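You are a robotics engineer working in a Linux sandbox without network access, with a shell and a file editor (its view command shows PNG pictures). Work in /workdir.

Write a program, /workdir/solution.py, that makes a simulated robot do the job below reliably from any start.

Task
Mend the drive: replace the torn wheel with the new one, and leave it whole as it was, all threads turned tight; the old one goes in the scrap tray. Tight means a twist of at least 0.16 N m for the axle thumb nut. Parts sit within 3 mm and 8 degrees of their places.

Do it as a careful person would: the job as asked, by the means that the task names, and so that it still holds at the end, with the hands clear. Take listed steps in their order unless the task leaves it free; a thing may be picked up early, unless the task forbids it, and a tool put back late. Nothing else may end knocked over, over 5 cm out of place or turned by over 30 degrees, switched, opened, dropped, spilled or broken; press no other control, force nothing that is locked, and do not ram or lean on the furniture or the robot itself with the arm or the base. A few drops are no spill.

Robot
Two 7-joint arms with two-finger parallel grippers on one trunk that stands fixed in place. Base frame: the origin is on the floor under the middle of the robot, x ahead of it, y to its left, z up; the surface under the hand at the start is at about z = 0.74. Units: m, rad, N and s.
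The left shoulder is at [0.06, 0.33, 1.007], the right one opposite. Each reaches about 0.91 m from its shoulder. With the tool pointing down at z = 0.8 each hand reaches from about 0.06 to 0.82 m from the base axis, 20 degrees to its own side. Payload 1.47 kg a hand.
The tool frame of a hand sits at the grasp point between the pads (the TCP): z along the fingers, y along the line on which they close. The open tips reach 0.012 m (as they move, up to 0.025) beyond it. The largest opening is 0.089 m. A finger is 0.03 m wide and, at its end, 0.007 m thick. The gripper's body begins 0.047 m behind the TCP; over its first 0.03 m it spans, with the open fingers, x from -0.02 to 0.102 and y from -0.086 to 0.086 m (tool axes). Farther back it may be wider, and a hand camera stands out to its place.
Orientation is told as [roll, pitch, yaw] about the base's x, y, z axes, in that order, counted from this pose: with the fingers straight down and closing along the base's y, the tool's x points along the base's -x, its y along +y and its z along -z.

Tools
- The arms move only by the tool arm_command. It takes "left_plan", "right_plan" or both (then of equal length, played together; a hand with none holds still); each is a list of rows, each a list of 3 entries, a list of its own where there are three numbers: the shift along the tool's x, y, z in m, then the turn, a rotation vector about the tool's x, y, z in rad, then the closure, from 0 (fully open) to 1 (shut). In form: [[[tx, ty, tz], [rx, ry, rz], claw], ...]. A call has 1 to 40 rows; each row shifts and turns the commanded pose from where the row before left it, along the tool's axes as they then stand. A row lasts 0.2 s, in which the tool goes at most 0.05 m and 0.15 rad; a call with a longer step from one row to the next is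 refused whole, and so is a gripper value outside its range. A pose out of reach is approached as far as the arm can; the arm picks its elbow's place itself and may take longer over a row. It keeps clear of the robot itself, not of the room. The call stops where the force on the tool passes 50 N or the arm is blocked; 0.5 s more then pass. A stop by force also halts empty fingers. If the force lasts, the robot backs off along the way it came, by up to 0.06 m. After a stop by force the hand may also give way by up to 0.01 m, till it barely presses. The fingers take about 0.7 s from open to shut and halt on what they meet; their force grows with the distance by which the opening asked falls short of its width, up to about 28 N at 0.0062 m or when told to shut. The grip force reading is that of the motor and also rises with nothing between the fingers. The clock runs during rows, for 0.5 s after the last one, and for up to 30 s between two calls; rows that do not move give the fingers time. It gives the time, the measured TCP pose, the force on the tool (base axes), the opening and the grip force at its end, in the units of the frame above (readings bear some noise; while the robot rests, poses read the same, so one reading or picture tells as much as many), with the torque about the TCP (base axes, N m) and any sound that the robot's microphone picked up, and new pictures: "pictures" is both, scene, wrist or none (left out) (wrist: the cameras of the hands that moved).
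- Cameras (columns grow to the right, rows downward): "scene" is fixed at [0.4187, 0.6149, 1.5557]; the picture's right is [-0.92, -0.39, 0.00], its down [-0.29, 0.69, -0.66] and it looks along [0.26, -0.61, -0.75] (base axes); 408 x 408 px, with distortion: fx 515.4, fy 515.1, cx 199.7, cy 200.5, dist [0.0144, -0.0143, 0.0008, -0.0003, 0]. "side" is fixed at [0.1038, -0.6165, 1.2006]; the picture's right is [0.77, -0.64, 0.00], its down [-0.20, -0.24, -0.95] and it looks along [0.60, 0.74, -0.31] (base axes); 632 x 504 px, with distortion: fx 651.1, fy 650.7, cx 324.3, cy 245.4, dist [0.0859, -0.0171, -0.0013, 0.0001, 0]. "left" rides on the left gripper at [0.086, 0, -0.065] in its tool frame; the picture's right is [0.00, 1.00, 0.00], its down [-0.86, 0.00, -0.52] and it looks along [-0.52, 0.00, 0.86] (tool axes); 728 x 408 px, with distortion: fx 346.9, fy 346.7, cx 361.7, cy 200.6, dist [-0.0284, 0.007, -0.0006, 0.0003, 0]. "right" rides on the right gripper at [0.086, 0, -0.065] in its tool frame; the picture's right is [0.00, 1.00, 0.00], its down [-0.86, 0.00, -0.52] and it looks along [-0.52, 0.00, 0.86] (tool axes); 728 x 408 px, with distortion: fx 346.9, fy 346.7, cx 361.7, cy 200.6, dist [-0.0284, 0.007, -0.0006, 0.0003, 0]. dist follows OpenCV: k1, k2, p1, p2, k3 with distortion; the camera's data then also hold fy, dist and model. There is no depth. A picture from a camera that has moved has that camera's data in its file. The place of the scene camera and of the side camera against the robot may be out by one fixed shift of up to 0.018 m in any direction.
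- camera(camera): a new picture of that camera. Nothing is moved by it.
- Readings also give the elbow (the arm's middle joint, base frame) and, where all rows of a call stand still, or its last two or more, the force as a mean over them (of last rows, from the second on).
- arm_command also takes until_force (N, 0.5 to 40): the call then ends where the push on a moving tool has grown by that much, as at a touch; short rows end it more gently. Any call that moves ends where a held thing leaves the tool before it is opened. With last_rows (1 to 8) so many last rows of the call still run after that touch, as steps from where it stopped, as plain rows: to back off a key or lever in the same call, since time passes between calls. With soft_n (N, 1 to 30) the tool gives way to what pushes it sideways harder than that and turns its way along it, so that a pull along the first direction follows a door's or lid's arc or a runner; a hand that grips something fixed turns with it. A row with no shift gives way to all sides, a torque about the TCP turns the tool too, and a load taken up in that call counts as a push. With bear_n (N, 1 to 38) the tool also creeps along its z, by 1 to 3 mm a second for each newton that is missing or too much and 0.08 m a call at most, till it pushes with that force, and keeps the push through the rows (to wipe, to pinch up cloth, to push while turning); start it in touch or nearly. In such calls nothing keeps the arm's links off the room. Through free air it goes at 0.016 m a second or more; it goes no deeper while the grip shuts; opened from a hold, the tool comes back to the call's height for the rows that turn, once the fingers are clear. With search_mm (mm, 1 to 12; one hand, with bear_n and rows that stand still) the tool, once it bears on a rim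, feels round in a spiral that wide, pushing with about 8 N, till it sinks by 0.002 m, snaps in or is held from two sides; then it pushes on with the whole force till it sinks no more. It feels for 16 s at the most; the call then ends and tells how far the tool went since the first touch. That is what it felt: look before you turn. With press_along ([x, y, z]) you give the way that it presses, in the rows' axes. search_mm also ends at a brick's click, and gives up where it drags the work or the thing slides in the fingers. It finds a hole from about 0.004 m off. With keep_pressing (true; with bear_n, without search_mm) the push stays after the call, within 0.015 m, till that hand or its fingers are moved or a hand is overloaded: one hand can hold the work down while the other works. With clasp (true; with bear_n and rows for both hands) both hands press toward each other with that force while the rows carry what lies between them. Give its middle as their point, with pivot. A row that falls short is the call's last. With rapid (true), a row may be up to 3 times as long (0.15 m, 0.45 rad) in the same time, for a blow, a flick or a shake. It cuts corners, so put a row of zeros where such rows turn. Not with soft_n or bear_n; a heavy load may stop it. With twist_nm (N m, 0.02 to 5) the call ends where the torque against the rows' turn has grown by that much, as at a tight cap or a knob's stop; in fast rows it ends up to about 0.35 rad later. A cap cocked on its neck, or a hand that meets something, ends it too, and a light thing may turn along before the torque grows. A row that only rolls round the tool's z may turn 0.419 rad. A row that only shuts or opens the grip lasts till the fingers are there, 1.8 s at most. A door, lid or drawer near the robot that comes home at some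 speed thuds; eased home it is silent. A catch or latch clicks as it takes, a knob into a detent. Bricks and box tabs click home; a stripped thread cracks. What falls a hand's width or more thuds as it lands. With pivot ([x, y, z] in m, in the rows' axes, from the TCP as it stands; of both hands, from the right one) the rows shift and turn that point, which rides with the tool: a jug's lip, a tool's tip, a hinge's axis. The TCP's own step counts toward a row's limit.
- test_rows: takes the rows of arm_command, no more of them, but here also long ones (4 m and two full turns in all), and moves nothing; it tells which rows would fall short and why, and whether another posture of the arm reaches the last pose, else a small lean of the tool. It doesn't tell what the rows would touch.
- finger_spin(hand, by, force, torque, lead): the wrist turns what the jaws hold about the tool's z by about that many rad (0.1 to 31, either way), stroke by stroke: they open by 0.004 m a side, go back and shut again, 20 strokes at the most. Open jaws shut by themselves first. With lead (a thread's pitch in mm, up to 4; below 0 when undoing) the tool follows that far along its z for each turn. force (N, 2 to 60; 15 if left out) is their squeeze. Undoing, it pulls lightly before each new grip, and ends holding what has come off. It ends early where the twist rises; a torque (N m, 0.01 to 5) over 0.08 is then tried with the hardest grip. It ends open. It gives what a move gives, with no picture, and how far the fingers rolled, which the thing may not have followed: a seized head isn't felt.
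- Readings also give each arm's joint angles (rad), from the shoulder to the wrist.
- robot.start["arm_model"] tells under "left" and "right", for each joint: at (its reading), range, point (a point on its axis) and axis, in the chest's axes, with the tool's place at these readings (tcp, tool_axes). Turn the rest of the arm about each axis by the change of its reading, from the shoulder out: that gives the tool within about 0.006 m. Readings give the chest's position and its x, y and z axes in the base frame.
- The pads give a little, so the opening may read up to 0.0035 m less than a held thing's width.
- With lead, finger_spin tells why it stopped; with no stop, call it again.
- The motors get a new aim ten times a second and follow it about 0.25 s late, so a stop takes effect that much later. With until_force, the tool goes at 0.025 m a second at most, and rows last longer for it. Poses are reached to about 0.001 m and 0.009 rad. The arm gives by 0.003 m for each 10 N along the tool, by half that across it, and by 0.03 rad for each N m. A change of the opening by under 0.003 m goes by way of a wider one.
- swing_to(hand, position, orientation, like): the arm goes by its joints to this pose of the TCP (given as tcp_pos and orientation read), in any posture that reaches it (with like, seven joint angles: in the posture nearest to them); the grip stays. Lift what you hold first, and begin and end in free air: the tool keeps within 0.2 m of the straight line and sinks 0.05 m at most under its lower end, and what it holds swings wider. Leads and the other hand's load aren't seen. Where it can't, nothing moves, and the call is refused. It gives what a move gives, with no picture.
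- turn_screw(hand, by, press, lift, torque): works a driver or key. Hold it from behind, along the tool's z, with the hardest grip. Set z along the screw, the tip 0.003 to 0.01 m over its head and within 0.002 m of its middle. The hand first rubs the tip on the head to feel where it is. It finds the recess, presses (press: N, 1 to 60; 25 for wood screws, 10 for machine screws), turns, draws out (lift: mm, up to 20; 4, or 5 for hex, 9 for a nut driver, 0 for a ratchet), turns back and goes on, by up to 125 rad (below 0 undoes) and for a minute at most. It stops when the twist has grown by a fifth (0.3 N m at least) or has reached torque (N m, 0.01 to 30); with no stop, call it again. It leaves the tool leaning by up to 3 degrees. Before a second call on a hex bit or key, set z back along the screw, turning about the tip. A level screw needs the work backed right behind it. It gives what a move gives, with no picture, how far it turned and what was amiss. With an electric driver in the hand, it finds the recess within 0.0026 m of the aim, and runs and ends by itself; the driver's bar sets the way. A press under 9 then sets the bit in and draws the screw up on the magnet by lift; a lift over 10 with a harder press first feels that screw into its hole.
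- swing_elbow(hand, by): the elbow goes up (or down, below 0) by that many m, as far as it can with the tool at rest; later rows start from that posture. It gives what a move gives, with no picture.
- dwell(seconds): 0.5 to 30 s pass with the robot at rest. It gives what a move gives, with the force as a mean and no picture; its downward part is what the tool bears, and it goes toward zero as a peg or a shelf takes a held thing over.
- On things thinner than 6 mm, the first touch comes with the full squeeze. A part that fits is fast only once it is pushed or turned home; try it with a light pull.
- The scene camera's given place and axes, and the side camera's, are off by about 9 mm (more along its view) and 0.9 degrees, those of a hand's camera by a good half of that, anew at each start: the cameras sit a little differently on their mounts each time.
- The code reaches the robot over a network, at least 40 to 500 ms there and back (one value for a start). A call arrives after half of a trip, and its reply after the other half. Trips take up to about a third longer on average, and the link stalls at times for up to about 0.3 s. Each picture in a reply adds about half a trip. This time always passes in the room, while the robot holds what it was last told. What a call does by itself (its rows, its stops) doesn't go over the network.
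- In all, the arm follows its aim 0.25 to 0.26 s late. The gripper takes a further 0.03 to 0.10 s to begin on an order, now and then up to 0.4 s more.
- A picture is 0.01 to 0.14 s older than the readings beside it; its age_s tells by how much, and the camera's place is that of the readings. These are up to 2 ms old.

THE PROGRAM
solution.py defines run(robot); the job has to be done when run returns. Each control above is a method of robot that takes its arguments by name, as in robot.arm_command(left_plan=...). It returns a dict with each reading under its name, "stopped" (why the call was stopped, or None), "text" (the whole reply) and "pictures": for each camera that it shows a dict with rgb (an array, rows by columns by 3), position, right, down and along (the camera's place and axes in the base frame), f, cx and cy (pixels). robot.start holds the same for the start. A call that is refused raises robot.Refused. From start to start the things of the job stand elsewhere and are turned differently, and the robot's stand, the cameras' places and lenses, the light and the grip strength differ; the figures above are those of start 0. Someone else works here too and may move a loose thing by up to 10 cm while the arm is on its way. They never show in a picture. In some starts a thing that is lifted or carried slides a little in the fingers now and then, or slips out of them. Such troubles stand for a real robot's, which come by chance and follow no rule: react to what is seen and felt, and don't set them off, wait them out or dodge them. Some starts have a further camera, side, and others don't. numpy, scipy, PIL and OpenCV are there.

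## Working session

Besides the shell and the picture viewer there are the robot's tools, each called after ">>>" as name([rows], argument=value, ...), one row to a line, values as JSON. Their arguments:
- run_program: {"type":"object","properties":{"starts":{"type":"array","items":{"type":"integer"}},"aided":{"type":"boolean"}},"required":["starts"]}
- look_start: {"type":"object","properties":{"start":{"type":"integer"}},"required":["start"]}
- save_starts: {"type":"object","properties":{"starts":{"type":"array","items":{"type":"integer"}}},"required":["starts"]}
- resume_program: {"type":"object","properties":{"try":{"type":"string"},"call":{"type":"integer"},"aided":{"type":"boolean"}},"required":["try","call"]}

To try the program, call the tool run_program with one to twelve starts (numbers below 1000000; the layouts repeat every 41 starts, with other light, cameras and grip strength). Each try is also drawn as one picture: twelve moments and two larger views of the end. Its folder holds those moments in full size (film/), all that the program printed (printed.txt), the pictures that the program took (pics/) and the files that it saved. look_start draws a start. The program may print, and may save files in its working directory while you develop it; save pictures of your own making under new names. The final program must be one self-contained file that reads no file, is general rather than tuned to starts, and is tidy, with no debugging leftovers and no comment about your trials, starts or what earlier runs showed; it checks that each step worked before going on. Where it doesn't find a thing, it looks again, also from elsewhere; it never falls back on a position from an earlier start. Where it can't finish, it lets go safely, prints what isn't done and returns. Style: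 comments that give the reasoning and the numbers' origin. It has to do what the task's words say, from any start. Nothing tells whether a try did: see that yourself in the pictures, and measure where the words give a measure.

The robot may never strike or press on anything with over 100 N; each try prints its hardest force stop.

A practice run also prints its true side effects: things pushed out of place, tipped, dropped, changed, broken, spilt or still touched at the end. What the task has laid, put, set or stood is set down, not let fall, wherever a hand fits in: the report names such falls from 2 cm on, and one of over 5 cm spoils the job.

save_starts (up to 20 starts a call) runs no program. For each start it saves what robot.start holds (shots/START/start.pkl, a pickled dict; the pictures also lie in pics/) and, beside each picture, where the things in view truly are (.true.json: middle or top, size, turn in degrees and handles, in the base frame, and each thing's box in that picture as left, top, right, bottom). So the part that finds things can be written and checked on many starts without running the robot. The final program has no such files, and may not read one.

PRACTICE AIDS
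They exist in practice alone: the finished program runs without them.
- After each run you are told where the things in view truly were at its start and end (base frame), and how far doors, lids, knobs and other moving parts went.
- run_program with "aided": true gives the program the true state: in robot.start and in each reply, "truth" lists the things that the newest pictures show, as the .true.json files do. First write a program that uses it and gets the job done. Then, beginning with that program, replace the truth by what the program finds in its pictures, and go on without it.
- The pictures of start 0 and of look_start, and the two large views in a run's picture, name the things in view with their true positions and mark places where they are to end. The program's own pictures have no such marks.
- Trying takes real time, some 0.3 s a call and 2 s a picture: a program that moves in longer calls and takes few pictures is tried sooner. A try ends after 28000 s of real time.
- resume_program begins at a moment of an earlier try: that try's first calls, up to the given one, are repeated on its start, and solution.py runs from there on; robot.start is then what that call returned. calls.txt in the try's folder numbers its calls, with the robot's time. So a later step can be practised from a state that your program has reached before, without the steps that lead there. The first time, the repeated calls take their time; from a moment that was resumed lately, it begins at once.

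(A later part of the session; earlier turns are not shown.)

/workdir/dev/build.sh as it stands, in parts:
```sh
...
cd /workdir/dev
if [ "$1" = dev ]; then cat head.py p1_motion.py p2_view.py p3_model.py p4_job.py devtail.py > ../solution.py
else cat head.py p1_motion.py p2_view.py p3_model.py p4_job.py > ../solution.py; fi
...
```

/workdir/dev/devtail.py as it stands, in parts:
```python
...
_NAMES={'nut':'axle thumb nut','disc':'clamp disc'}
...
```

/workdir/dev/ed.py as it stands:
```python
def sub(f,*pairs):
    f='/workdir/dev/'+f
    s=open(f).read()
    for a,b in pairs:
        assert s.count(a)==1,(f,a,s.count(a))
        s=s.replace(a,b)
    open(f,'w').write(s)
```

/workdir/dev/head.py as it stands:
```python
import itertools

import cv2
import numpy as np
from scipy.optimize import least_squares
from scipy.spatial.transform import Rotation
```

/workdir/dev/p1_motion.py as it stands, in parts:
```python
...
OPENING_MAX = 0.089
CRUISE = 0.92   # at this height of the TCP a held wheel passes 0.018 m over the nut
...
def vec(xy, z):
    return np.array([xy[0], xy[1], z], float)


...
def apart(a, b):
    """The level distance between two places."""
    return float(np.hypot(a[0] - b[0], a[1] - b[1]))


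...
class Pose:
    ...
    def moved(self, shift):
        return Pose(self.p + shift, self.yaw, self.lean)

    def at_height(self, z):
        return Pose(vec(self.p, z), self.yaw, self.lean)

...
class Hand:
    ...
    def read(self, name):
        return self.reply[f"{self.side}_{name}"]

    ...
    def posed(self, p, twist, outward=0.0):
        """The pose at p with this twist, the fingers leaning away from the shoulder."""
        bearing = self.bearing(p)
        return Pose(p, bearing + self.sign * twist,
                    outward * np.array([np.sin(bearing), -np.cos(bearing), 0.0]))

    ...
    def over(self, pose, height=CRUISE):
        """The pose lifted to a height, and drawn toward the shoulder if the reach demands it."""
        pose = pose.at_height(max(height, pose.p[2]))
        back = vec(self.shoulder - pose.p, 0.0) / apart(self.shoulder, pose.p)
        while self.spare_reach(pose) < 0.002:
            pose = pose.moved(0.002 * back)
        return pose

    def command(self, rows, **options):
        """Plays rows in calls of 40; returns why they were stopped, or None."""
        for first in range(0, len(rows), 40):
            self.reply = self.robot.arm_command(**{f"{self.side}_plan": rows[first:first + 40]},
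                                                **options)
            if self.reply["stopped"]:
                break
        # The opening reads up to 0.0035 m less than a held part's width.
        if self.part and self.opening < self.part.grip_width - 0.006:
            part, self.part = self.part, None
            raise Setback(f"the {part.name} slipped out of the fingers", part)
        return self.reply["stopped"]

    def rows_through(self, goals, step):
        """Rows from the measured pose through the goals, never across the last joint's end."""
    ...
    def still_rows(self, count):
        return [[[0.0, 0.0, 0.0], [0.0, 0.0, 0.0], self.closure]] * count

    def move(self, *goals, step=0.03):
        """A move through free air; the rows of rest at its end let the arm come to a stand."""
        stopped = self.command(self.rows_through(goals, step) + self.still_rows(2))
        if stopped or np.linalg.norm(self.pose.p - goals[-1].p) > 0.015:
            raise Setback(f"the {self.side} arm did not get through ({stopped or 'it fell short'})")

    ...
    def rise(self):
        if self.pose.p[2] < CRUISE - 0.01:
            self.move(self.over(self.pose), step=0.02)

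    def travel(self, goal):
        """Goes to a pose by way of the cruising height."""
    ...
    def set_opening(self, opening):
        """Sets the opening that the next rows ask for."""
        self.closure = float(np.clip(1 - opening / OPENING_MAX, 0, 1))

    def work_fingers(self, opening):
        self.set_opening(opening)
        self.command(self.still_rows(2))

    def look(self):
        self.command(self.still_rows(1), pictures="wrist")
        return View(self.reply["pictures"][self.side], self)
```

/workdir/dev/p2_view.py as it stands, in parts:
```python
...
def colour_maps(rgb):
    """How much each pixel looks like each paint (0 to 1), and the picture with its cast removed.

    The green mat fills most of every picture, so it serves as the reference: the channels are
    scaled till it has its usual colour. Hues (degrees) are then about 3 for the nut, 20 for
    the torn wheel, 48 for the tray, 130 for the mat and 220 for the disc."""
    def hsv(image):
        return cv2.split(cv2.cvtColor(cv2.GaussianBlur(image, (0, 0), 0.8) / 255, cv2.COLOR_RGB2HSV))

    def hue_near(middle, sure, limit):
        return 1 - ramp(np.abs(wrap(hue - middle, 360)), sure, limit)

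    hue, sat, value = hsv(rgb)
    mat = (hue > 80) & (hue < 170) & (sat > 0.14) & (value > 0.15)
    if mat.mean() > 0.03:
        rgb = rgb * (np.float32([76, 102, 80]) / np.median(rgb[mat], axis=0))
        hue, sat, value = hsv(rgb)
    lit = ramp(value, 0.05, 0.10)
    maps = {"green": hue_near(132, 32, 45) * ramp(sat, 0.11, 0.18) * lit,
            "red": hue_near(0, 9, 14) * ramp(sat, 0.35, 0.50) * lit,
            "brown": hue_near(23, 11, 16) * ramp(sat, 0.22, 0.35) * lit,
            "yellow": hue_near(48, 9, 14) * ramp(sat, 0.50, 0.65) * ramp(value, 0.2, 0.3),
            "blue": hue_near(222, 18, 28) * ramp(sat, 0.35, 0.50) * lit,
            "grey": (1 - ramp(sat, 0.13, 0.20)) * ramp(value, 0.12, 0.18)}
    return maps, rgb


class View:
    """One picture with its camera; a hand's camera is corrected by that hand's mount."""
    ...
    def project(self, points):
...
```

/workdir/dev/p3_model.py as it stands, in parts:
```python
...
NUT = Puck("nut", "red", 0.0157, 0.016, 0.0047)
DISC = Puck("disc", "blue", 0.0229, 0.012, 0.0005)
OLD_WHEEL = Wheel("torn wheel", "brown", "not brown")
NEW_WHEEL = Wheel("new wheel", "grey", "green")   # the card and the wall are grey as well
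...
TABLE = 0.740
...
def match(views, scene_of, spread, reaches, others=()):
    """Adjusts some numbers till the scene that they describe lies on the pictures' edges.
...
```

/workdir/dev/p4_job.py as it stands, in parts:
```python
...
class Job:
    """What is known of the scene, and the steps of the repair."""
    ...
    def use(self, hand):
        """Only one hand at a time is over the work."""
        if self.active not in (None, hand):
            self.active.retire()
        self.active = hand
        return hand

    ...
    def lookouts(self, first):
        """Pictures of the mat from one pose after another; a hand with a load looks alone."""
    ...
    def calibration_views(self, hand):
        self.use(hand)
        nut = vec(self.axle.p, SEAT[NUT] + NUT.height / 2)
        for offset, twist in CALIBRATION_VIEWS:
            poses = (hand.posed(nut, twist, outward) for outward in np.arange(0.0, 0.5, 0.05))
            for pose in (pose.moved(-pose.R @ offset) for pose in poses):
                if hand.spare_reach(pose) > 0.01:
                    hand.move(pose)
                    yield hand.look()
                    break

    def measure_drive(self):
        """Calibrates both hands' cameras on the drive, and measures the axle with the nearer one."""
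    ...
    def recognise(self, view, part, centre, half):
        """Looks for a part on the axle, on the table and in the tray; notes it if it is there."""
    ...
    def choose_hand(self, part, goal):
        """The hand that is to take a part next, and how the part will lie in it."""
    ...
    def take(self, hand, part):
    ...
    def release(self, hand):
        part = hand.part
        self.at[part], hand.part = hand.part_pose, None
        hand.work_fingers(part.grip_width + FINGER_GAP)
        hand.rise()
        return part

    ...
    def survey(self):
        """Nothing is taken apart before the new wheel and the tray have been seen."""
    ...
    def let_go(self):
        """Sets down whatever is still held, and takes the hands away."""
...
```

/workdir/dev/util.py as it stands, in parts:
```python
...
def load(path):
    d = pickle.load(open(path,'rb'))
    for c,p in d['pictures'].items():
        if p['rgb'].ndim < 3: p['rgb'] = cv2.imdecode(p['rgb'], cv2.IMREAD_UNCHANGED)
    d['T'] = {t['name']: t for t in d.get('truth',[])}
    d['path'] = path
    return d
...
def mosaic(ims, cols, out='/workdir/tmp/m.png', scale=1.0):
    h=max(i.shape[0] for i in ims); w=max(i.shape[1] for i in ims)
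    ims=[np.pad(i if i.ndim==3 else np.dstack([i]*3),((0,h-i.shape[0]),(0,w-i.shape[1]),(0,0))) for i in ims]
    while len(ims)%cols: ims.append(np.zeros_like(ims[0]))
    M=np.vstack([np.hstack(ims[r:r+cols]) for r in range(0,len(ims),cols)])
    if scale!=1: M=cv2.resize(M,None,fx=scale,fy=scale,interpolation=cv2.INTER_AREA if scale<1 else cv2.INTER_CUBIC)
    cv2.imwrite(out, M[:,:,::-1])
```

View /workdir/tmp/m.png

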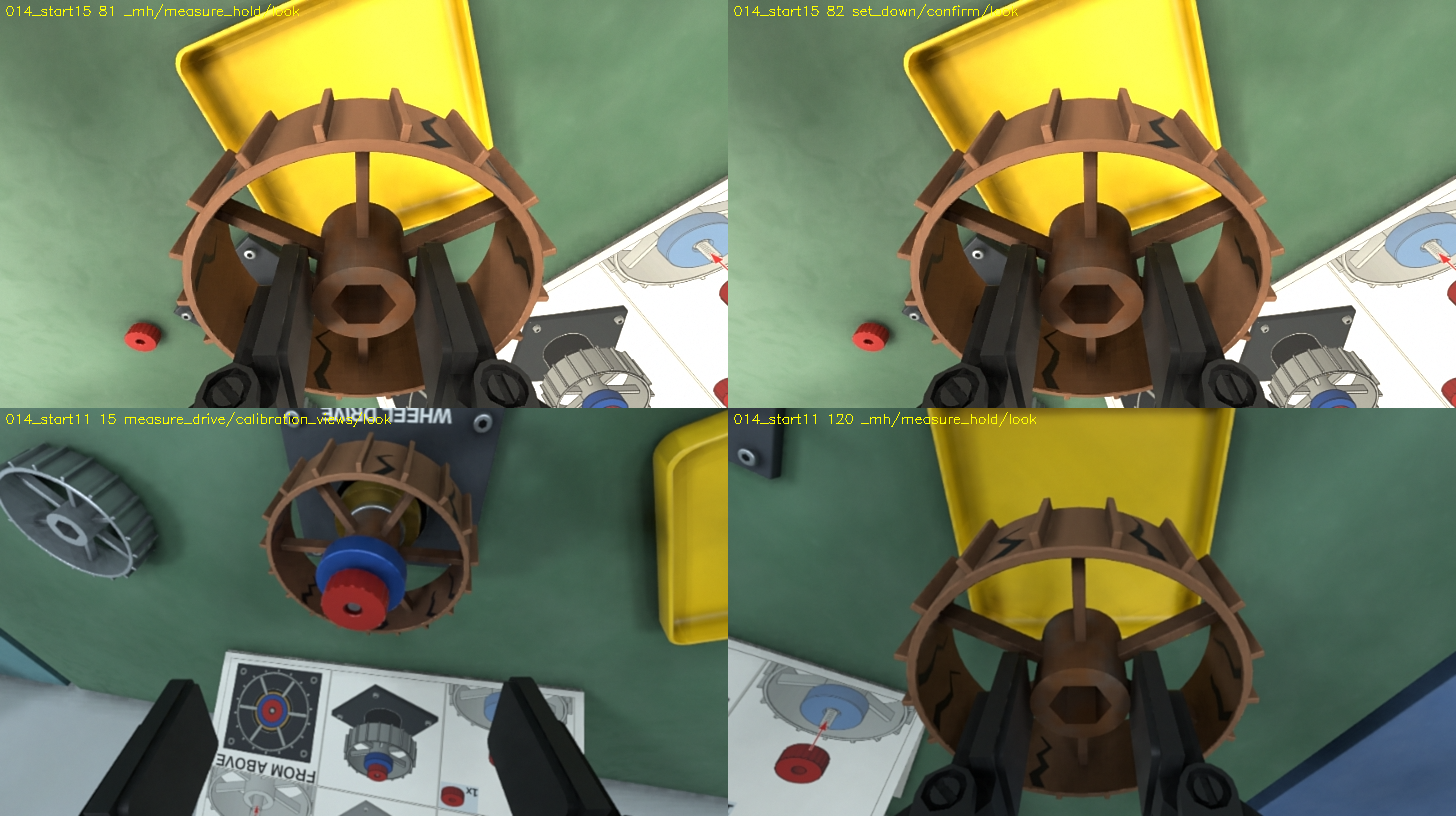

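```bash
cd /workdir/dev; cat ed.py util.py; python3 - <<'E'
from ed import sub
sub('p2_view.py',('"yellow": hue_near(48, 9, 14)','"yellow": hue_near(52, 12, 17)'),
 ('''Hues (degrees) are then about 3 for the nut, 20 for
    the torn wheel, 48 for the tray, 130 for the mat and 220 for the disc."""''','''Hues (degrees) are then about 3 for the nut, 20 for
    the torn wheel, 48 for the tray (60 if overexposed), 130 for the mat and 220 for the disc."""'''))
sub('p1_motion.py',('''            part, self.part = self.part, None
            raise Setback''','''            part, self.part = self.part, None
            self.work_fingers(part.grip_width)   # they may have shut on the stud
            raise Setback'''),
('''    def move(self, *goals, step=0.03):
        """A move through free air; the rows of rest at its end let the arm come to a stand."""
        stopped = self.command(self.rows_through(goals, step) + self.still_rows(2))
        if stopped or np.linalg.norm(self.pose.p - goals[-1].p) > 0.015:''','''    def move(self, *goals, step=0.03, within=0.015):
        """A move through free air; the rows of rest at its end let the arm come to a stand."""
        stopped = self.command(self.rows_through(goals, step) + self.still_rows(2))
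        if stopped or np.linalg.norm(self.pose.p - goals[-1].p) > within:'''))
sub('p4_job.py',('''                    hand.move(pose)
                    yield''','''                    hand.move(pose, within=0.06)
                    yield'''))
E
cat > e8.py <<'E'

# ---- drop experiment ----
def _run(rec):
    import zlib
    rng=np.random.default_rng(zlib.crc32(rec.start['pictures']['scene']['rgb'].tobytes()))
    job=Job(rec); job.measure_drive(); job.survey()
    def truth(part): return rec.T.get(_NAMES.get(part.name,part.name))
    for part in (NUT,DISC,OLD_WHEEL,NEW_WHEEL):
        for k in range(3):
            try:
                hand,_=job.choose_hand(part,None)
                job.take(hand,part)
                a=rng.uniform(0.55*np.pi,1.45*np.pi) if part.radius<0.03 else rng.uniform(0.45*np.pi,1.55*np.pi)
                r=rng.uniform(0.008,0.10 if part.radius<0.03 else 0.13)
                d=np.array([np.cos(a),np.sin(a),0])
                p=vec(job.axle.p,CRUISE)+d*r
                hand.travel(hand.over(hand.posed(p-0.02*d,np.clip(hand.twist,0.8,5.4))))
                rows=hand.rows_through([hand.pose.moved(0.06*d)],0.02)
                hand.part=None; hand.set_opening(part.grip_width+0.012)
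                for row in rows: row[2]=hand.closure
                hand.command(rows+hand.still_rows(5))
            except Trouble as t:
                print('trouble',t); hand=job.active
                if hand.part: job.release(hand)
                hand.rise()
            hand.set_opening(OPENING_MAX)
            hand.move(hand.pose.at_height(0.95),within=0.1)
            rec.T={}
            hand.command(hand.still_rows(1),pictures='wrist')
            if not truth(part):
                for view in job.lookouts(hand):
                    if truth(part): break
            t=truth(part)
            print('DROP',part.name,'r %.3f'%r,t and (np.round(np.array(t['centre'])-vec(job.axle.p,0),3),t['tilt']),rec.n)
            if not t: break
            c=np.array(t['centre'])
            hand=job.use(min(job.hands,key=lambda h:apart(h.shoulder,c)))
            flat=min(t['tilt'],180-t['tilt'])<4
            normal=flat and (abs(c[2]-part.height/2-TABLE)<0.005 or apart(c,job.axle.p)<0.004)
            ns=[]
            for twist in ((0.6,2.0,3.4,4.8) if not normal or t['tilt']>90 else (0.6,)):
                pose=hand.posed(vec(c,0.92),twist); pose=hand.over(pose.moved(-pose.R@[0.01,0,0]))
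                try: hand.travel(pose)
                except Trouble as e: print('trouble',e)
                view=hand.look(); ns.append(rec.n)
            print('VIEWS',part.name,ns)
            ok=normal and job.recognise(view,part,c,0.05)
            if not ok:
                job.at.pop(part,None); break
    job.let_go()
E
cat head.py p1_motion.py p2_view.py p3_model.py p4_job.py devtail.py e8.py > ../solution.py; python3 -c "import ast;ast.parse(open('/workdir/solution.py').read())"
```

```text
def sub(f,*pairs):
    f='/workdir/dev/'+f
    s=open(f).read()
    for a,b in pairs:
        assert s.count(a)==1,(f,a,s.count(a))
        s=s.replace(a,b)
    open(f,'w').write(s)
import pickle, glob, cv2, numpy as np
def load(path):
    d = pickle.load(open(path,'rb'))
    for c,p in d['pictures'].items():
        if p['rgb'].ndim < 3: p['rgb'] = cv2.imdecode(p['rgb'], cv2.IMREAD_UNCHANGED)
    d['T'] = {t['name']: t for t in d.get('truth',[])}
    d['path'] = path
    return d
def views(run, tag=None):
    L = [load(f) for f in sorted(glob.glob(f'/workdir/runs/{run}/v*.pkl'))]
    return [d for d in L if tag is None or d['tag']==tag]
def mosaic(ims, cols, out='/workdir/tmp/m.png', scale=1.0):
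    h=max(i.shape[0] for i in ims); w=max(i.shape[1] for i in ims)
    ims=[np.pad(i if i.ndim==3 else np.dstack([i]*3),((0,h-i.shape[0]),(0,w-i.shape[1]),(0,0))) for i in ims]
    while len(ims)%cols: ims.append(np.zeros_like(ims[0]))
    M=np.vstack([np.hstack(ims[r:r+cols]) for r in range(0,len(ims),cols)])
    if scale!=1: M=cv2.resize(M,None,fx=scale,fy=scale,interpolation=cv2.INTER_AREA if scale<1 else cv2.INTER_CUBIC)
    cv2.imwrite(out, M[:,:,::-1])
```

>>> run_program(starts=[16,17,18,19,20,21,22,23,24,25,26,28], aided=true)

```text
start 16: the program ran to its end; ended at 528 s after 176 calls; force stops 0; side effects: none; picture: runs/015_start16/film.png
truly, at the start (base frame, m): new wheel middle [0.625, -0.106, 0.757], turned 51.0 degrees; clamp disc middle [0.615, 0.07, 0.832], turned -90.0 degrees; axle thumb nut middle [0.615, 0.07, 0.846], turned -90.0 degrees; torn wheel middle [0.615, 0.07, 0.809], turned -90.0 degrees; scrap top [0.56, 0.255, 0.744], turned -52.0 degrees; scrap tray middle [0.56, 0.255, 0.752], turned -52.0 degrees
truly, at the end (base frame, m): new wheel middle [0.497, 0.062, 0.761], turned 38.0 degrees; clamp disc middle [0.532, 0.189, 0.791], turned -180.0 degrees; axle thumb nut middle [0.62, 0.123, 0.766], turned 35.0 degrees; torn wheel middle [0.562, 0.215, 0.772], turned -104.0 degrees; scrap top [0.56, 0.255, 0.744], turned -52.0 degrees; scrap tray middle [0.56, 0.255, 0.752], turned -52.0 degrees
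DROP nut r 0.031 (array([-0.123, -0.06 ,  0.748]), 0) 45
VIEWS nut [47]
DROP nut r 0.040 (array([-0.013,  0.041,  0.766]), 90) 60
VIEWS nut [62, 64, 66, 68]
DROP disc r 0.038 (array([-0.053, -0.114,  0.746]), 0) 81
VIEWS disc [85]
DROP disc r 0.028 (array([-0.112, -0.114,  0.746]), 180) 100
VIEWS disc [103, 105, 107, 109]
DROP disc r 0.064 (array([-0.02 , -0.034,  0.827]), 125) 123
VIEWS disc [125, 127, 129, 131]
DROP torn wheel r 0.091 (array([-0.053,  0.145,  0.772]), 12) 144
VIEWS torn wheel [146, 148, 150, 152]
DROP new wheel r 0.121 (array([-0.118, -0.008,  0.761]), 5) 165
VIEWS new wheel [167, 169, 171, 173]

start 17: the program ran to its end; ended at 462 s after 144 calls; force stops 0; side effects: none; picture: runs/015_start17/film.png
truly, at the start (base frame, m): new wheel middle [0.575, -0.167, 0.757], turned -64.0 degrees; clamp disc middle [0.565, 0.02, 0.832], turned -90.0 degrees; axle thumb nut middle [0.565, 0.02, 0.846], turned -90.0 degrees; torn wheel middle [0.565, 0.02, 0.809], turned -90.0 degrees; scrap top [0.544, 0.223, 0.744], turned -107.0 degrees; scrap tray middle [0.544, 0.223, 0.752], turned -107.0 degrees
truly, at the end (base frame, m): new wheel middle [0.554, 0.175, 0.773], turned -83.0 degrees; clamp disc middle [0.556, -0.01, 0.832], turned -79.0 degrees; axle thumb nut middle [0.604, 0.103, 0.756], turned -173.0 degrees; torn wheel middle [0.565, 0.02, 0.809], turned -90.0 degrees; scrap top [0.546, 0.223, 0.744], turned -107.0 degrees; scrap tray middle [0.546, 0.223, 0.752], turned -107.0 degrees
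DROP nut r 0.011 (array([0.038, 0.083, 0.756]), 90) 46
VIEWS nut [48, 50, 52, 54]
trouble the disc slipped out of the fingers
DROP disc r 0.011 (array([-0.001,  0.   ,  0.832]), 0) 67
VIEWS disc [69]
DROP disc r 0.050 (array([-0.009, -0.033,  0.832]), 0) 81
VIEWS disc [84, 86, 88, 90]
trouble the fingers met something on their way to the torn wheel
DROP torn wheel r 0.050 (array([-0.001,  0.001,  0.809]), 0) 100
VIEWS torn wheel [102]
trouble the fingers met something on their way to the torn wheel
DROP torn wheel r 0.050 (array([-0.001,  0.001,  0.809]), 0) 110
VIEWS torn wheel [112]
trouble the fingers met something on their way to the torn wheel
DROP torn wheel r 0.050 (array([-0.001,  0.001,  0.809]), 0) 120
VIEWS torn wheel [122]
DROP new wheel r 0.124 (array([-0.012,  0.155,  0.773]), 13) 135
VIEWS new wheel [137, 139, 141, 143]

start 18: the program ran to its end; ended at 539 s after 142 calls; force stops 0; side effects: wd torn was dropped, not set down; picture: runs/015_start18/film.png
truly, at the start (base frame, m): new wheel middle [0.486, -0.027, 0.757], turned -55.0 degrees; clamp disc middle [0.615, 0.02, 0.832], turned -90.0 degrees; axle thumb nut middle [0.615, 0.02, 0.846], turned -90.0 degrees; torn wheel middle [0.615, 0.02, 0.809], turned -90.0 degrees; scrap top [0.531, 0.275, 0.744], turned -91.0 degrees; scrap tray middle [0.531, 0.275, 0.752], turned -91.0 degrees
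truly, at the end (base frame, m): new wheel middle [0.575, 0.089, 0.798], turned -65.0 degrees; clamp disc middle [0.577, -0.049, 0.756], turned 17.0 degrees; axle thumb nut middle [0.544, 0.043, 0.752], turned 43.0 degrees; torn wheel middle [0.615, 0.02, 0.809], turned -90.0 degrees; scrap top [0.531, 0.281, 0.744], turned -91.0 degrees; scrap tray middle [0.531, 0.281, 0.752], turned -91.0 degrees
DROP nut r 0.045 (array([-0.071,  0.023,  0.752]), 34) 44
VIEWS nut [46, 48, 50, 52]
DROP disc r 0.089 (array([-0.04 , -0.054,  0.76 ]), 170) 64
VIEWS disc [68, 70, 72, 74]
DROP torn wheel r 0.126 (array([-0.047, -0.151,  0.757]), 0) 90
VIEWS torn wheel [93]
DROP torn wheel r 0.016 (array([-0.   , -0.   ,  0.809]), 0) 106
VIEWS torn wheel [108]
DROP new wheel r 0.128 (array([-0.091,  0.117,  0.757]), 0) 119
VIEWS new wheel [121]
DROP new wheel r 0.115 (array([-0.04 ,  0.069,  0.798]), 60) 132
VIEWS new wheel [134, 136, 138, 140]

start 19: the program ran to its end; ended at 431 s after 128 calls; force stops 0; side effects: wd torn was dropped, not set down; picture: runs/015_start19/film.png
truly, at the start (base frame, m): new wheel middle [0.605, -0.118, 0.757], turned 78.0 degrees; clamp disc middle [0.565, 0.02, 0.832], turned -90.0 degrees; axle thumb nut middle [0.565, 0.02, 0.846], turned -90.0 degrees; torn wheel middle [0.565, 0.02, 0.809], turned -90.0 degrees; scrap top [0.624, 0.237, 0.744], turned -74.0 degrees; scrap tray middle [0.624, 0.237, 0.752], turned -74.0 degrees
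truly, at the end (base frame, m): new wheel middle [0.53, 0.052, 0.83], turned 71.0 degrees; clamp disc middle [0.454, 0.091, 0.779], turned -78.0 degrees; axle thumb nut middle [0.535, 0.067, 0.758], turned 115.0 degrees; torn wheel middle [0.497, 0.088, 0.768], turned -75.0 degrees; scrap tray middle [0.624, 0.237, 0.752], turned -74.0 degrees
DROP nut r 0.091 (array([-0.036,  0.053,  0.761]), 167) 46
VIEWS nut [48, 50, 52, 54]
DROP disc r 0.046 (array([-0.036,  0.011,  0.832]), 0) 66
VIEWS disc [68, 70, 72, 74]
trouble the fingers met something on their way to the torn wheel
DROP torn wheel r 0.046 (array([ 0.   , -0.   ,  0.809]), 0) 82
VIEWS torn wheel [84]
DROP torn wheel r 0.111 (array([-0.063,  0.064,  0.77 ]), 14) 97
VIEWS torn wheel [99, 101, 103, 105]
DROP new wheel r 0.053 (array([-0.035,  0.032,  0.83 ]), 42) 118
VIEWS new wheel [120, 122, 124, 126]

start 20: the program ran to its end; ended at 504 s after 153 calls; force stops 0; side effects: wd torn was dropped, not set down; picture: runs/015_start20/film.png
truly, at the start (base frame, m): new wheel middle [0.627, -0.196, 0.757], turned -69.0 degrees; clamp disc middle [0.565, -0.03, 0.832], turned -90.0 degrees; axle thumb nut middle [0.565, -0.03, 0.846], turned -90.0 degrees; torn wheel middle [0.565, -0.03, 0.809], turned -90.0 degrees; scrap top [0.524, 0.256, 0.744], turned -129.0 degrees; scrap tray middle [0.524, 0.256, 0.752], turned -129.0 degrees
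truly, at the end (base frame, m): new wheel middle [0.574, -0.042, 0.851], turned -3.0 degrees; clamp disc middle [0.547, 0.092, 0.782], turned -95.0 degrees; axle thumb nut middle [0.566, -0.13, 0.748], turned 79.0 degrees; torn wheel middle [0.53, 0.053, 0.772], turned -78.0 degrees; scrap top [0.524, 0.256, 0.744], turned -129.0 degrees; scrap tray middle [0.524, 0.256, 0.752], turned -129.0 degrees
DROP nut r 0.025 (array([-0.04 , -0.122,  0.748]), 0) 46
VIEWS nut [48]
DROP nut r 0.064 (array([-0.033, -0.024,  0.827]), 49) 60
VIEWS nut [62, 64, 66, 68]
trouble the disc slipped out of the fingers
DROP disc r 0.064 (array([ 0.038, -0.008,  0.829]), 151) 79
VIEWS disc [81, 83, 85, 87]
trouble the fingers met something on their way to the torn wheel
DROP torn wheel r 0.064 (array([ 0.   , -0.   ,  0.809]), 0) 95
VIEWS torn wheel [97]
trouble the torn wheel slipped out of the fingers
DROP torn wheel r 0.125 (array([-0.14 ,  0.021,  0.757]), 0) 109
VIEWS torn wheel [111]
DROP torn wheel r 0.089 (array([-0.035,  0.083,  0.772]), 17) 122
VIEWS torn wheel [125, 127, 129, 131]
DROP new wheel r 0.032 (array([ 0.009, -0.012,  0.851]), 62) 144
VIEWS new wheel [146, 148, 150, 152]

start 21: the program ran to its end; ended at 481 s after 151 calls; force stops 0; side effects: wd torn was dropped, not set down; wd disc was dropped, not set down; picture: runs/015_start21/film.png
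truly, at the start (base frame, m): new wheel middle [0.67, -0.257, 0.757], turned 168.0 degrees; clamp disc middle [0.665, -0.08, 0.832], turned -90.0 degrees; axle thumb nut middle [0.665, -0.08, 0.846], turned -90.0 degrees; torn wheel middle [0.665, -0.08, 0.809], turned -90.0 degrees; scrap top [0.716, 0.157, 0.744], turned -97.0 degrees
truly, at the end (base frame, m): new wheel middle [0.663, -0.08, 0.832], turned -169.0 degrees; clamp disc middle [0.452, 0.023, 0.763], turned 160.0 degrees; axle thumb nut middle [0.576, -0.144, 0.748], turned 61.0 degrees; torn wheel middle [0.594, -0.174, 0.762], turned -103.0 degrees; scrap top [0.716, 0.157, 0.744], turned -97.0 degrees
DROP nut r 0.089 (array([-0.066, -0.05 ,  0.756]), 143) 45
VIEWS nut [47, 49, 51, 53]
DROP disc r 0.034 (array([-0.083,  0.198,  0.746]), 0) 65
VIEWS disc [69]
DROP disc r 0.077 (array([-0.213,  0.102,  0.763]), 90) 81
VIEWS disc [84, 86, 88, 90]
DROP torn wheel r 0.116 (array([-0.118, -0.004,  0.757]), 0) 105
VIEWS torn wheel [107]
DROP torn wheel r 0.129 (array([-0.071, -0.095,  0.762]), 6) 119
VIEWS torn wheel [121, 123, 125, 127]
trouble neither hand can get at the new wheel
DROP new wheel r 0.129 (array([ 0.005, -0.183,  0.757]), 0) 129
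VIEWS new wheel [131]
DROP new wheel r 0.024 (array([-0.002, -0.001,  0.832]), 4) 142
VIEWS new wheel [144, 146, 148, 150]

start 22: the program crashed; ended at 414 s after 111 calls; force stops 0; side effects: wd disc on the floor; picture: runs/015_start22/film.png
truly, at the start (base frame, m): new wheel middle [0.514, -0.127, 0.757], turned -70.0 degrees; clamp disc middle [0.565, 0.07, 0.832], turned -90.0 degrees; axle thumb nut middle [0.565, 0.07, 0.846], turned -90.0 degrees; torn wheel middle [0.565, 0.07, 0.809], turned -90.0 degrees; scrap top [0.548, 0.308, 0.744], turned -128.0 degrees; scrap tray middle [0.548, 0.308, 0.752], turned -128.0 degrees
truly, at the end (base frame, m): new wheel middle [0.514, -0.128, 0.757], turned -70.0 degrees; clamp disc middle [-3.156, 2.451, 0.022], turned -123.0 degrees; axle thumb nut middle [0.547, 0.035, 0.78], turned 157.0 degrees; torn wheel middle [0.565, 0.07, 0.809], turned -90.0 degrees; scrap top [0.548, 0.308, 0.744], turned -128.0 degrees; scrap tray middle [0.548, 0.308, 0.752], turned -128.0 degrees
DROP nut r 0.085 (array([-0.13 , -0.11 ,  0.748]), 180) 45
VIEWS nut [50, 52, 54, 56]
DROP nut r 0.065 (array([-0.018, -0.035,  0.78 ]), 106) 70
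VIEWS nut [72, 74, 76, 78]
DROP disc r 0.088 (array([-0.09 ,  0.016,  0.746]), 0) 90
VIEWS disc [92]
DROP disc r 0.073 (array([-1.737,  0.876,  0.023]), 90) 106
Traceback (most recent call last):
  File "solution.py", line 1280, in run
    _run(rec)
    ~~~~^^^^^
  File "solution.py", line 1323, in _run
    try: hand.travel(pose)
         ~~~~~~~~~~~^^^^^^
  File "solution.py", line 240, in travel
    self.move(goal, step=0.03 if goal.p[2] >= CRUISE else 0.02)
    ~~~~~~~~~^^^^^^^^^^^^^^^^^^^^^^^^^^^^^^^^^^^^^^^^^^^^^^^^^^
  File "solution.py", line 213, in move
    stopped = self.command(self.rows_through(goals, step) + self.still_rows(2))
  File "solution.py", line 174, in command
    self.reply = self.robot.arm_command(**{f"{self.side}_plan": rows[first:first + 40]},
                 ~~~~~~~~~~~~~~~~~~~~~~^^^^^^^^^^^^^^^^^^^^^^^^^^^^^^^^^^^^^^^^^^^^^^^^^
  File "solution.py", line 1236, in call
    r = f(**kw)
Refused: row 12 steps farther than a row can; nothing moved

start 23: the program ran to its end; ended at 519 s after 160 calls; force stops 0; side effects: wd torn was dropped, not set down; picture: runs/015_start23/film.png
truly, at the start (base frame, m): new wheel middle [0.718, -0.236, 0.757], turned 13.0 degrees; clamp disc middle [0.615, -0.13, 0.832], turned -90.0 degrees; axle thumb nut middle [0.615, -0.13, 0.846], turned -90.0 degrees; torn wheel middle [0.615, -0.13, 0.809], turned -90.0 degrees; scrap top [0.677, 0.08, 0.744], turned -84.0 degrees
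truly, at the end (base frame, m): new wheel middle [0.539, -0.116, 0.8], turned -140.0 degrees; clamp disc middle [0.422, -0.099, 0.746], turned -55.0 degrees; axle thumb nut middle [0.657, -0.077, 0.762], turned 74.0 degrees; torn wheel middle [0.451, -0.088, 0.768], turned -126.0 degrees; scrap top [0.677, 0.08, 0.744], turned -84.0 degrees; colour tile middle [0.555, 0.82, 0.749], turned -82.0 degrees
DROP nut r 0.008 (array([0.042, 0.055, 0.762]), 164) 50
VIEWS nut [52, 54, 56, 58]
DROP disc r 0.081 (array([-0.084,  0.146,  0.746]), 0) 72
VIEWS disc [76]
DROP disc r 0.055 (array([-0.032, -0.019,  0.828]), 26) 89
VIEWS disc [91, 93, 95, 97]
DROP torn wheel r 0.068 (array([-0.155,  0.049,  0.763]), 173) 110
VIEWS torn wheel [112, 114, 116, 118]
DROP new wheel r 0.034 (array([ 0.147, -0.022,  0.757]), 180) 131
VIEWS new wheel [133, 135, 137, 139]
DROP new wheel r 0.083 (array([-0.076,  0.014,  0.8  ]), 170) 150
VIEWS new wheel [152, 154, 156, 158]

start 24: the program crashed; ended at 509 s after 139 calls; force stops 0; side effects: wd torn on the floor; picture: runs/015_start24/film.png
truly, at the start (base frame, m): new wheel middle [0.618, -0.177, 0.757], turned 65.0 degrees; clamp disc middle [0.565, -0.03, 0.832], turned -90.0 degrees; axle thumb nut middle [0.565, -0.03, 0.846], turned -90.0 degrees; torn wheel middle [0.565, -0.03, 0.809], turned -90.0 degrees; scrap top [0.513, 0.223, 0.744], turned -69.0 degrees; scrap tray middle [0.513, 0.223, 0.752], turned -69.0 degrees
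truly, at the end (base frame, m): new wheel middle [0.618, -0.177, 0.757], turned 65.0 degrees; clamp disc middle [0.489, -0.107, 0.751], turned -160.0 degrees; axle thumb nut middle [0.537, 0.09, 0.748], turned -106.0 degrees; torn wheel middle [-3.154, 2.357, 0.058], turned -5.0 degrees; scrap top [0.513, 0.223, 0.744], turned -69.0 degrees; scrap tray middle [0.513, 0.223, 0.752], turned -69.0 degrees
DROP nut r 0.089 (array([-0.012,  0.085,  0.748]), 0) 45
VIEWS nut [48]
DROP nut r 0.078 (array([-0.139,  0.112,  0.748]), 180) 62
VIEWS nut [66, 68, 70, 72]
DROP nut r 0.051 (array([-0.028,  0.12 ,  0.748]), 180) 87
VIEWS nut [90, 92, 94, 96]
DROP disc r 0.024 (array([-0.024, -0.047,  0.832]), 168) 112
VIEWS disc [114, 116, 118, 120]
DROP torn wheel r 0.021 (array([-1.127,  0.728,  0.06 ]), 77) 133
Traceback (most recent call last):
  File "solution.py", line 1280, in run
    _run(rec)
    ~~~~^^^^^
  File "solution.py", line 1323, in _run
    try: hand.travel(pose)
         ~~~~~~~~~~~^^^^^^
  File "solution.py", line 240, in travel
    self.move(goal, step=0.03 if goal.p[2] >= CRUISE else 0.02)
    ~~~~~~~~~^^^^^^^^^^^^^^^^^^^^^^^^^^^^^^^^^^^^^^^^^^^^^^^^^^
  File "solution.py", line 213, in move
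    stopped = self.command(self.rows_through(goals, step) + self.still_rows(2))
  File "solution.py", line 174, in command
    self.reply = self.robot.arm_command(**{f"{self.side}_plan": rows[first:first + 40]},
                 ~~~~~~~~~~~~~~~~~~~~~~^^^^^^^^^^^^^^^^^^^^^^^^^^^^^^^^^^^^^^^^^^^^^^^^^
  File "solution.py", line 1236, in call
    r = f(**kw)
Refused: row 14 steps farther than a row can; nothing moved

start 25: the program ran to its end; ended at 480 s after 164 calls; force stops 0; side effects: none; picture: runs/015_start25/film.png
truly, at the start (base frame, m): new wheel middle [0.493, -0.216, 0.757], turned 65.0 degrees; clamp disc middle [0.565, -0.03, 0.832], turned -90.0 degrees; axle thumb nut middle [0.565, -0.03, 0.846], turned -90.0 degrees; torn wheel middle [0.565, -0.03, 0.809], turned -90.0 degrees; scrap top [0.508, 0.159, 0.744], turned -129.0 degrees; scrap tray middle [0.508, 0.159, 0.752], turned -129.0 degrees
truly, at the end (base frame, m): new wheel middle [0.48, 0.101, 0.776], turned 36.0 degrees; clamp disc middle [0.539, -0.054, 0.832], turned -83.0 degrees; axle thumb nut middle [0.6, -0.029, 0.799], turned -53.0 degrees; torn wheel middle [0.565, -0.03, 0.809], turned -92.0 degrees; scrap top [0.507, 0.158, 0.744], turned -129.0 degrees; scrap tray middle [0.507, 0.158, 0.752], turned -129.0 degrees
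DROP nut r 0.092 (array([-0.122, -0.017,  0.748]), 180) 46
VIEWS nut [48, 50, 52, 54]
DROP nut r 0.017 (array([0.035, 0.   , 0.799]), 115) 67
VIEWS nut [69, 71, 73, 75]
DROP disc r 0.011 (array([0.   , 0.   , 0.832]), 0) 87
VIEWS disc [89]
DROP disc r 0.048 (array([-0.026, -0.026,  0.832]), 0) 102
VIEWS disc [104, 106, 108, 110]
trouble the torn wheel is not where it was
DROP torn wheel r 0.048 (array([0.   , 0.   , 0.809]), 0) 117
VIEWS torn wheel [119]
trouble the fingers met something on their way to the torn wheel
DROP torn wheel r 0.048 (array([0.   , 0.   , 0.809]), 0) 128
VIEWS torn wheel [130]
trouble the fingers met something on their way to the torn wheel
DROP torn wheel r 0.048 (array([0.   , 0.   , 0.809]), 0) 139
VIEWS torn wheel [141]
DROP new wheel r 0.119 (array([-0.085,  0.131,  0.776]), 17) 154
VIEWS new wheel [157, 159, 161, 163]

start 26: the program ran to its end; ended at 467 s after 144 calls; force stops 0; side effects: wd torn was dropped, not set down; picture: runs/015_start26/film.png
truly, at the start (base frame, m): new wheel middle [0.457, -0.273, 0.757], turned 152.0 degrees; clamp disc middle [0.615, -0.08, 0.832], turned -90.0 degrees; axle thumb nut middle [0.615, -0.08, 0.846], turned -90.0 degrees; torn wheel middle [0.615, -0.08, 0.809], turned -90.0 degrees; scrap top [0.613, 0.146, 0.744], turned -117.0 degrees; scrap tray middle [0.613, 0.146, 0.752], turned -117.0 degrees
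truly, at the end (base frame, m): new wheel middle [0.515, -0.084, 0.763], turned 79.0 degrees; clamp disc middle [0.576, -0.166, 0.79], turned -114.0 degrees; axle thumb nut middle [0.601, -0.125, 0.765], turned 148.0 degrees; torn wheel middle [0.619, -0.16, 0.78], turned -88.0 degrees; scrap top [0.613, 0.147, 0.744], turned -117.0 degrees; scrap tray middle [0.613, 0.147, 0.752], turned -117.0 degrees
DROP nut r 0.038 (array([-0.025, -0.039,  0.766]), 90) 44
VIEWS nut [46, 48, 50, 52]
DROP disc r 0.035 (array([-0.039, -0.001,  0.828]), 145) 65
VIEWS disc [67, 69, 71, 73]
trouble the fingers met something on their way to the torn wheel
DROP torn wheel r 0.035 (array([-0.   ,  0.   ,  0.809]), 0) 82
VIEWS torn wheel [84]
DROP torn wheel r 0.092 (array([ 0.004, -0.08 ,  0.78 ]), 27) 97
VIEWS torn wheel [99, 101, 103, 105]
DROP new wheel r 0.040 (array([-0.174,  0.239,  0.757]), 0) 117
VIEWS new wheel [121]
DROP new wheel r 0.116 (array([-0.1  , -0.004,  0.763]), 6) 134
VIEWS new wheel [136, 138, 140, 142]

start 28: the program ran to its end; ended at 712 s after 196 calls; force stops 0; side effects: wd torn was dropped, not set down; picture: runs/015_start28/film.png
truly, at the start (base frame, m): new wheel middle [0.415, -0.037, 0.757], turned 144.0 degrees; clamp disc middle [0.565, -0.03, 0.832], turned -90.0 degrees; axle thumb nut middle [0.565, -0.03, 0.846], turned -90.0 degrees; torn wheel middle [0.565, -0.03, 0.809], turned -90.0 degrees; scrap top [0.536, 0.217, 0.744], turned -99.0 degrees; scrap tray middle [0.536, 0.217, 0.752], turned -99.0 degrees
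truly, at the end (base frame, m): new wheel middle [0.409, -0.073, 0.757], turned 37.0 degrees; clamp disc middle [0.542, 0.074, 0.793], turned -27.0 degrees; axle thumb nut middle [0.559, 0.05, 0.756], turned 29.0 degrees; torn wheel middle [0.582, 0.071, 0.775], turned -98.0 degrees; scrap top [0.536, 0.217, 0.744], turned -99.0 degrees; scrap tray middle [0.536, 0.217, 0.752], turned -99.0 degrees
DROP nut r 0.016 (array([0.   , 0.   , 0.854]), 0) 47
VIEWS nut [49]
DROP nut r 0.018 (array([-0.002, -0.002,  0.854]), 27) 81
VIEWS nut [83, 85, 87, 89]
DROP disc r 0.061 (array([-0.034,  0.018,  0.828]), 26) 103
VIEWS disc [105, 107, 109, 111]
trouble the fingers met something on their way to the torn wheel
DROP torn wheel r 0.061 (array([0.   , 0.   , 0.809]), 0) 121
VIEWS torn wheel [123]
DROP torn wheel r 0.118 (array([0.015, 0.101, 0.775]), 9) 137
VIEWS torn wheel [140, 142, 144, 146]
trouble the new wheel slipped out of the fingers
DROP new wheel r 0.118 (array([-0.15 ,  0.008,  0.757]), 0) 158
VIEWS new wheel [160]
DROP new wheel r 0.062 (array([-0.196, -0.021,  0.757]), 180) 172
VIEWS new wheel [174, 176, 178, 180]
DROP new wheel r 0.041 (array([-0.156, -0.043,  0.757]), 0) 192
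VIEWS new wheel [194]
```

```bash
cd /workdir
cat > dev/drops.py <<'E'
import glob,re
from util import *
NAMES={'nut':'axle thumb nut','disc':'clamp disc'}
def cases(prefix='015'):
    out=[]
    for run in sorted(glob.glob(f'/workdir/runs/{prefix}_*')):
        for l in open(run+'/printed.txt'):
            m=re.match(r'VIEWS (.*) \[(.*)\]',l)
            if m: out.append((run,m.group(1),[int(x) for x in m.group(2).split(',')]))
    return out
def crop(d,name,size=240):
    import lib_view
E
cat > dev/d1.py <<'E'
import sys; sys.path.insert(0,'/workdir/dev')
from drops import *
exec(''.join(open('/workdir/dev/'+f).read() for f in ('head.py','p1_motion.py','p2_view.py')))
ims=[]
for run,name,ns in cases():
    if len(ns)<4 or name not in sys.argv[1].split(','): continue
    for n in ns[::2]:
        d=load(f'{run}/v{n:03d}.pkl'); pic=list(d['pictures'].values())[0]; t=d['T'].get(NAMES.get(name,name))
        S=int(sys.argv[2])
        if not t: ims.append(np.zeros((2*S,2*S,3),np.uint8)); continue
        u,v=View(pic).project(np.array(t['centre'])).astype(int)
        im=np.pad(pic['rgb'],((S,S),(S,S),(0,0)))[max(v,0):max(v,0)+2*S,max(u,0):max(u,0)+2*S].copy()
        cv2.putText(im,f"{run[-2:]}:{n} t{t['tilt']}",(2,12),0,0.45,(255,255,0),1); ims.append(im)
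mosaic(ims,int(sys.argv[3]))
E
python3 dev/d1.py nut 90 8
```

```text
(no output)
```

View /workdir/tmp/m.png

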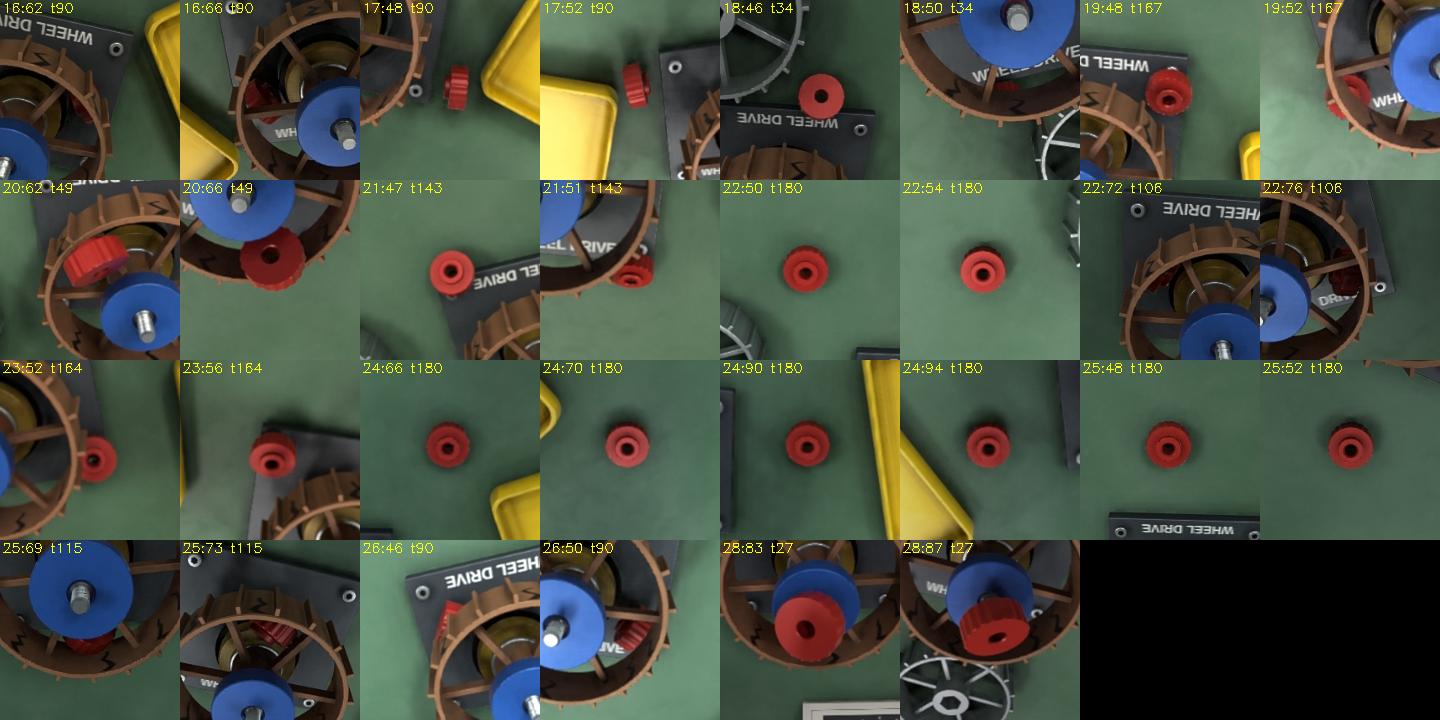

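```bash
cd /workdir; python3 dev/d1.py disc 90 8; cp tmp/m.png tmp/m1.png; python3 dev/d1.py "torn wheel,new wheel" 130 8; python3 -c "
import cv2; m=cv2.imread('/workdir/tmp/m.png'); cv2.imwrite('/workdir/tmp/m.png',cv2.resize(m,None,fx=.75,fy=.75,interpolation=cv2.INTER_AREA))"
```

```text
(no output)
```

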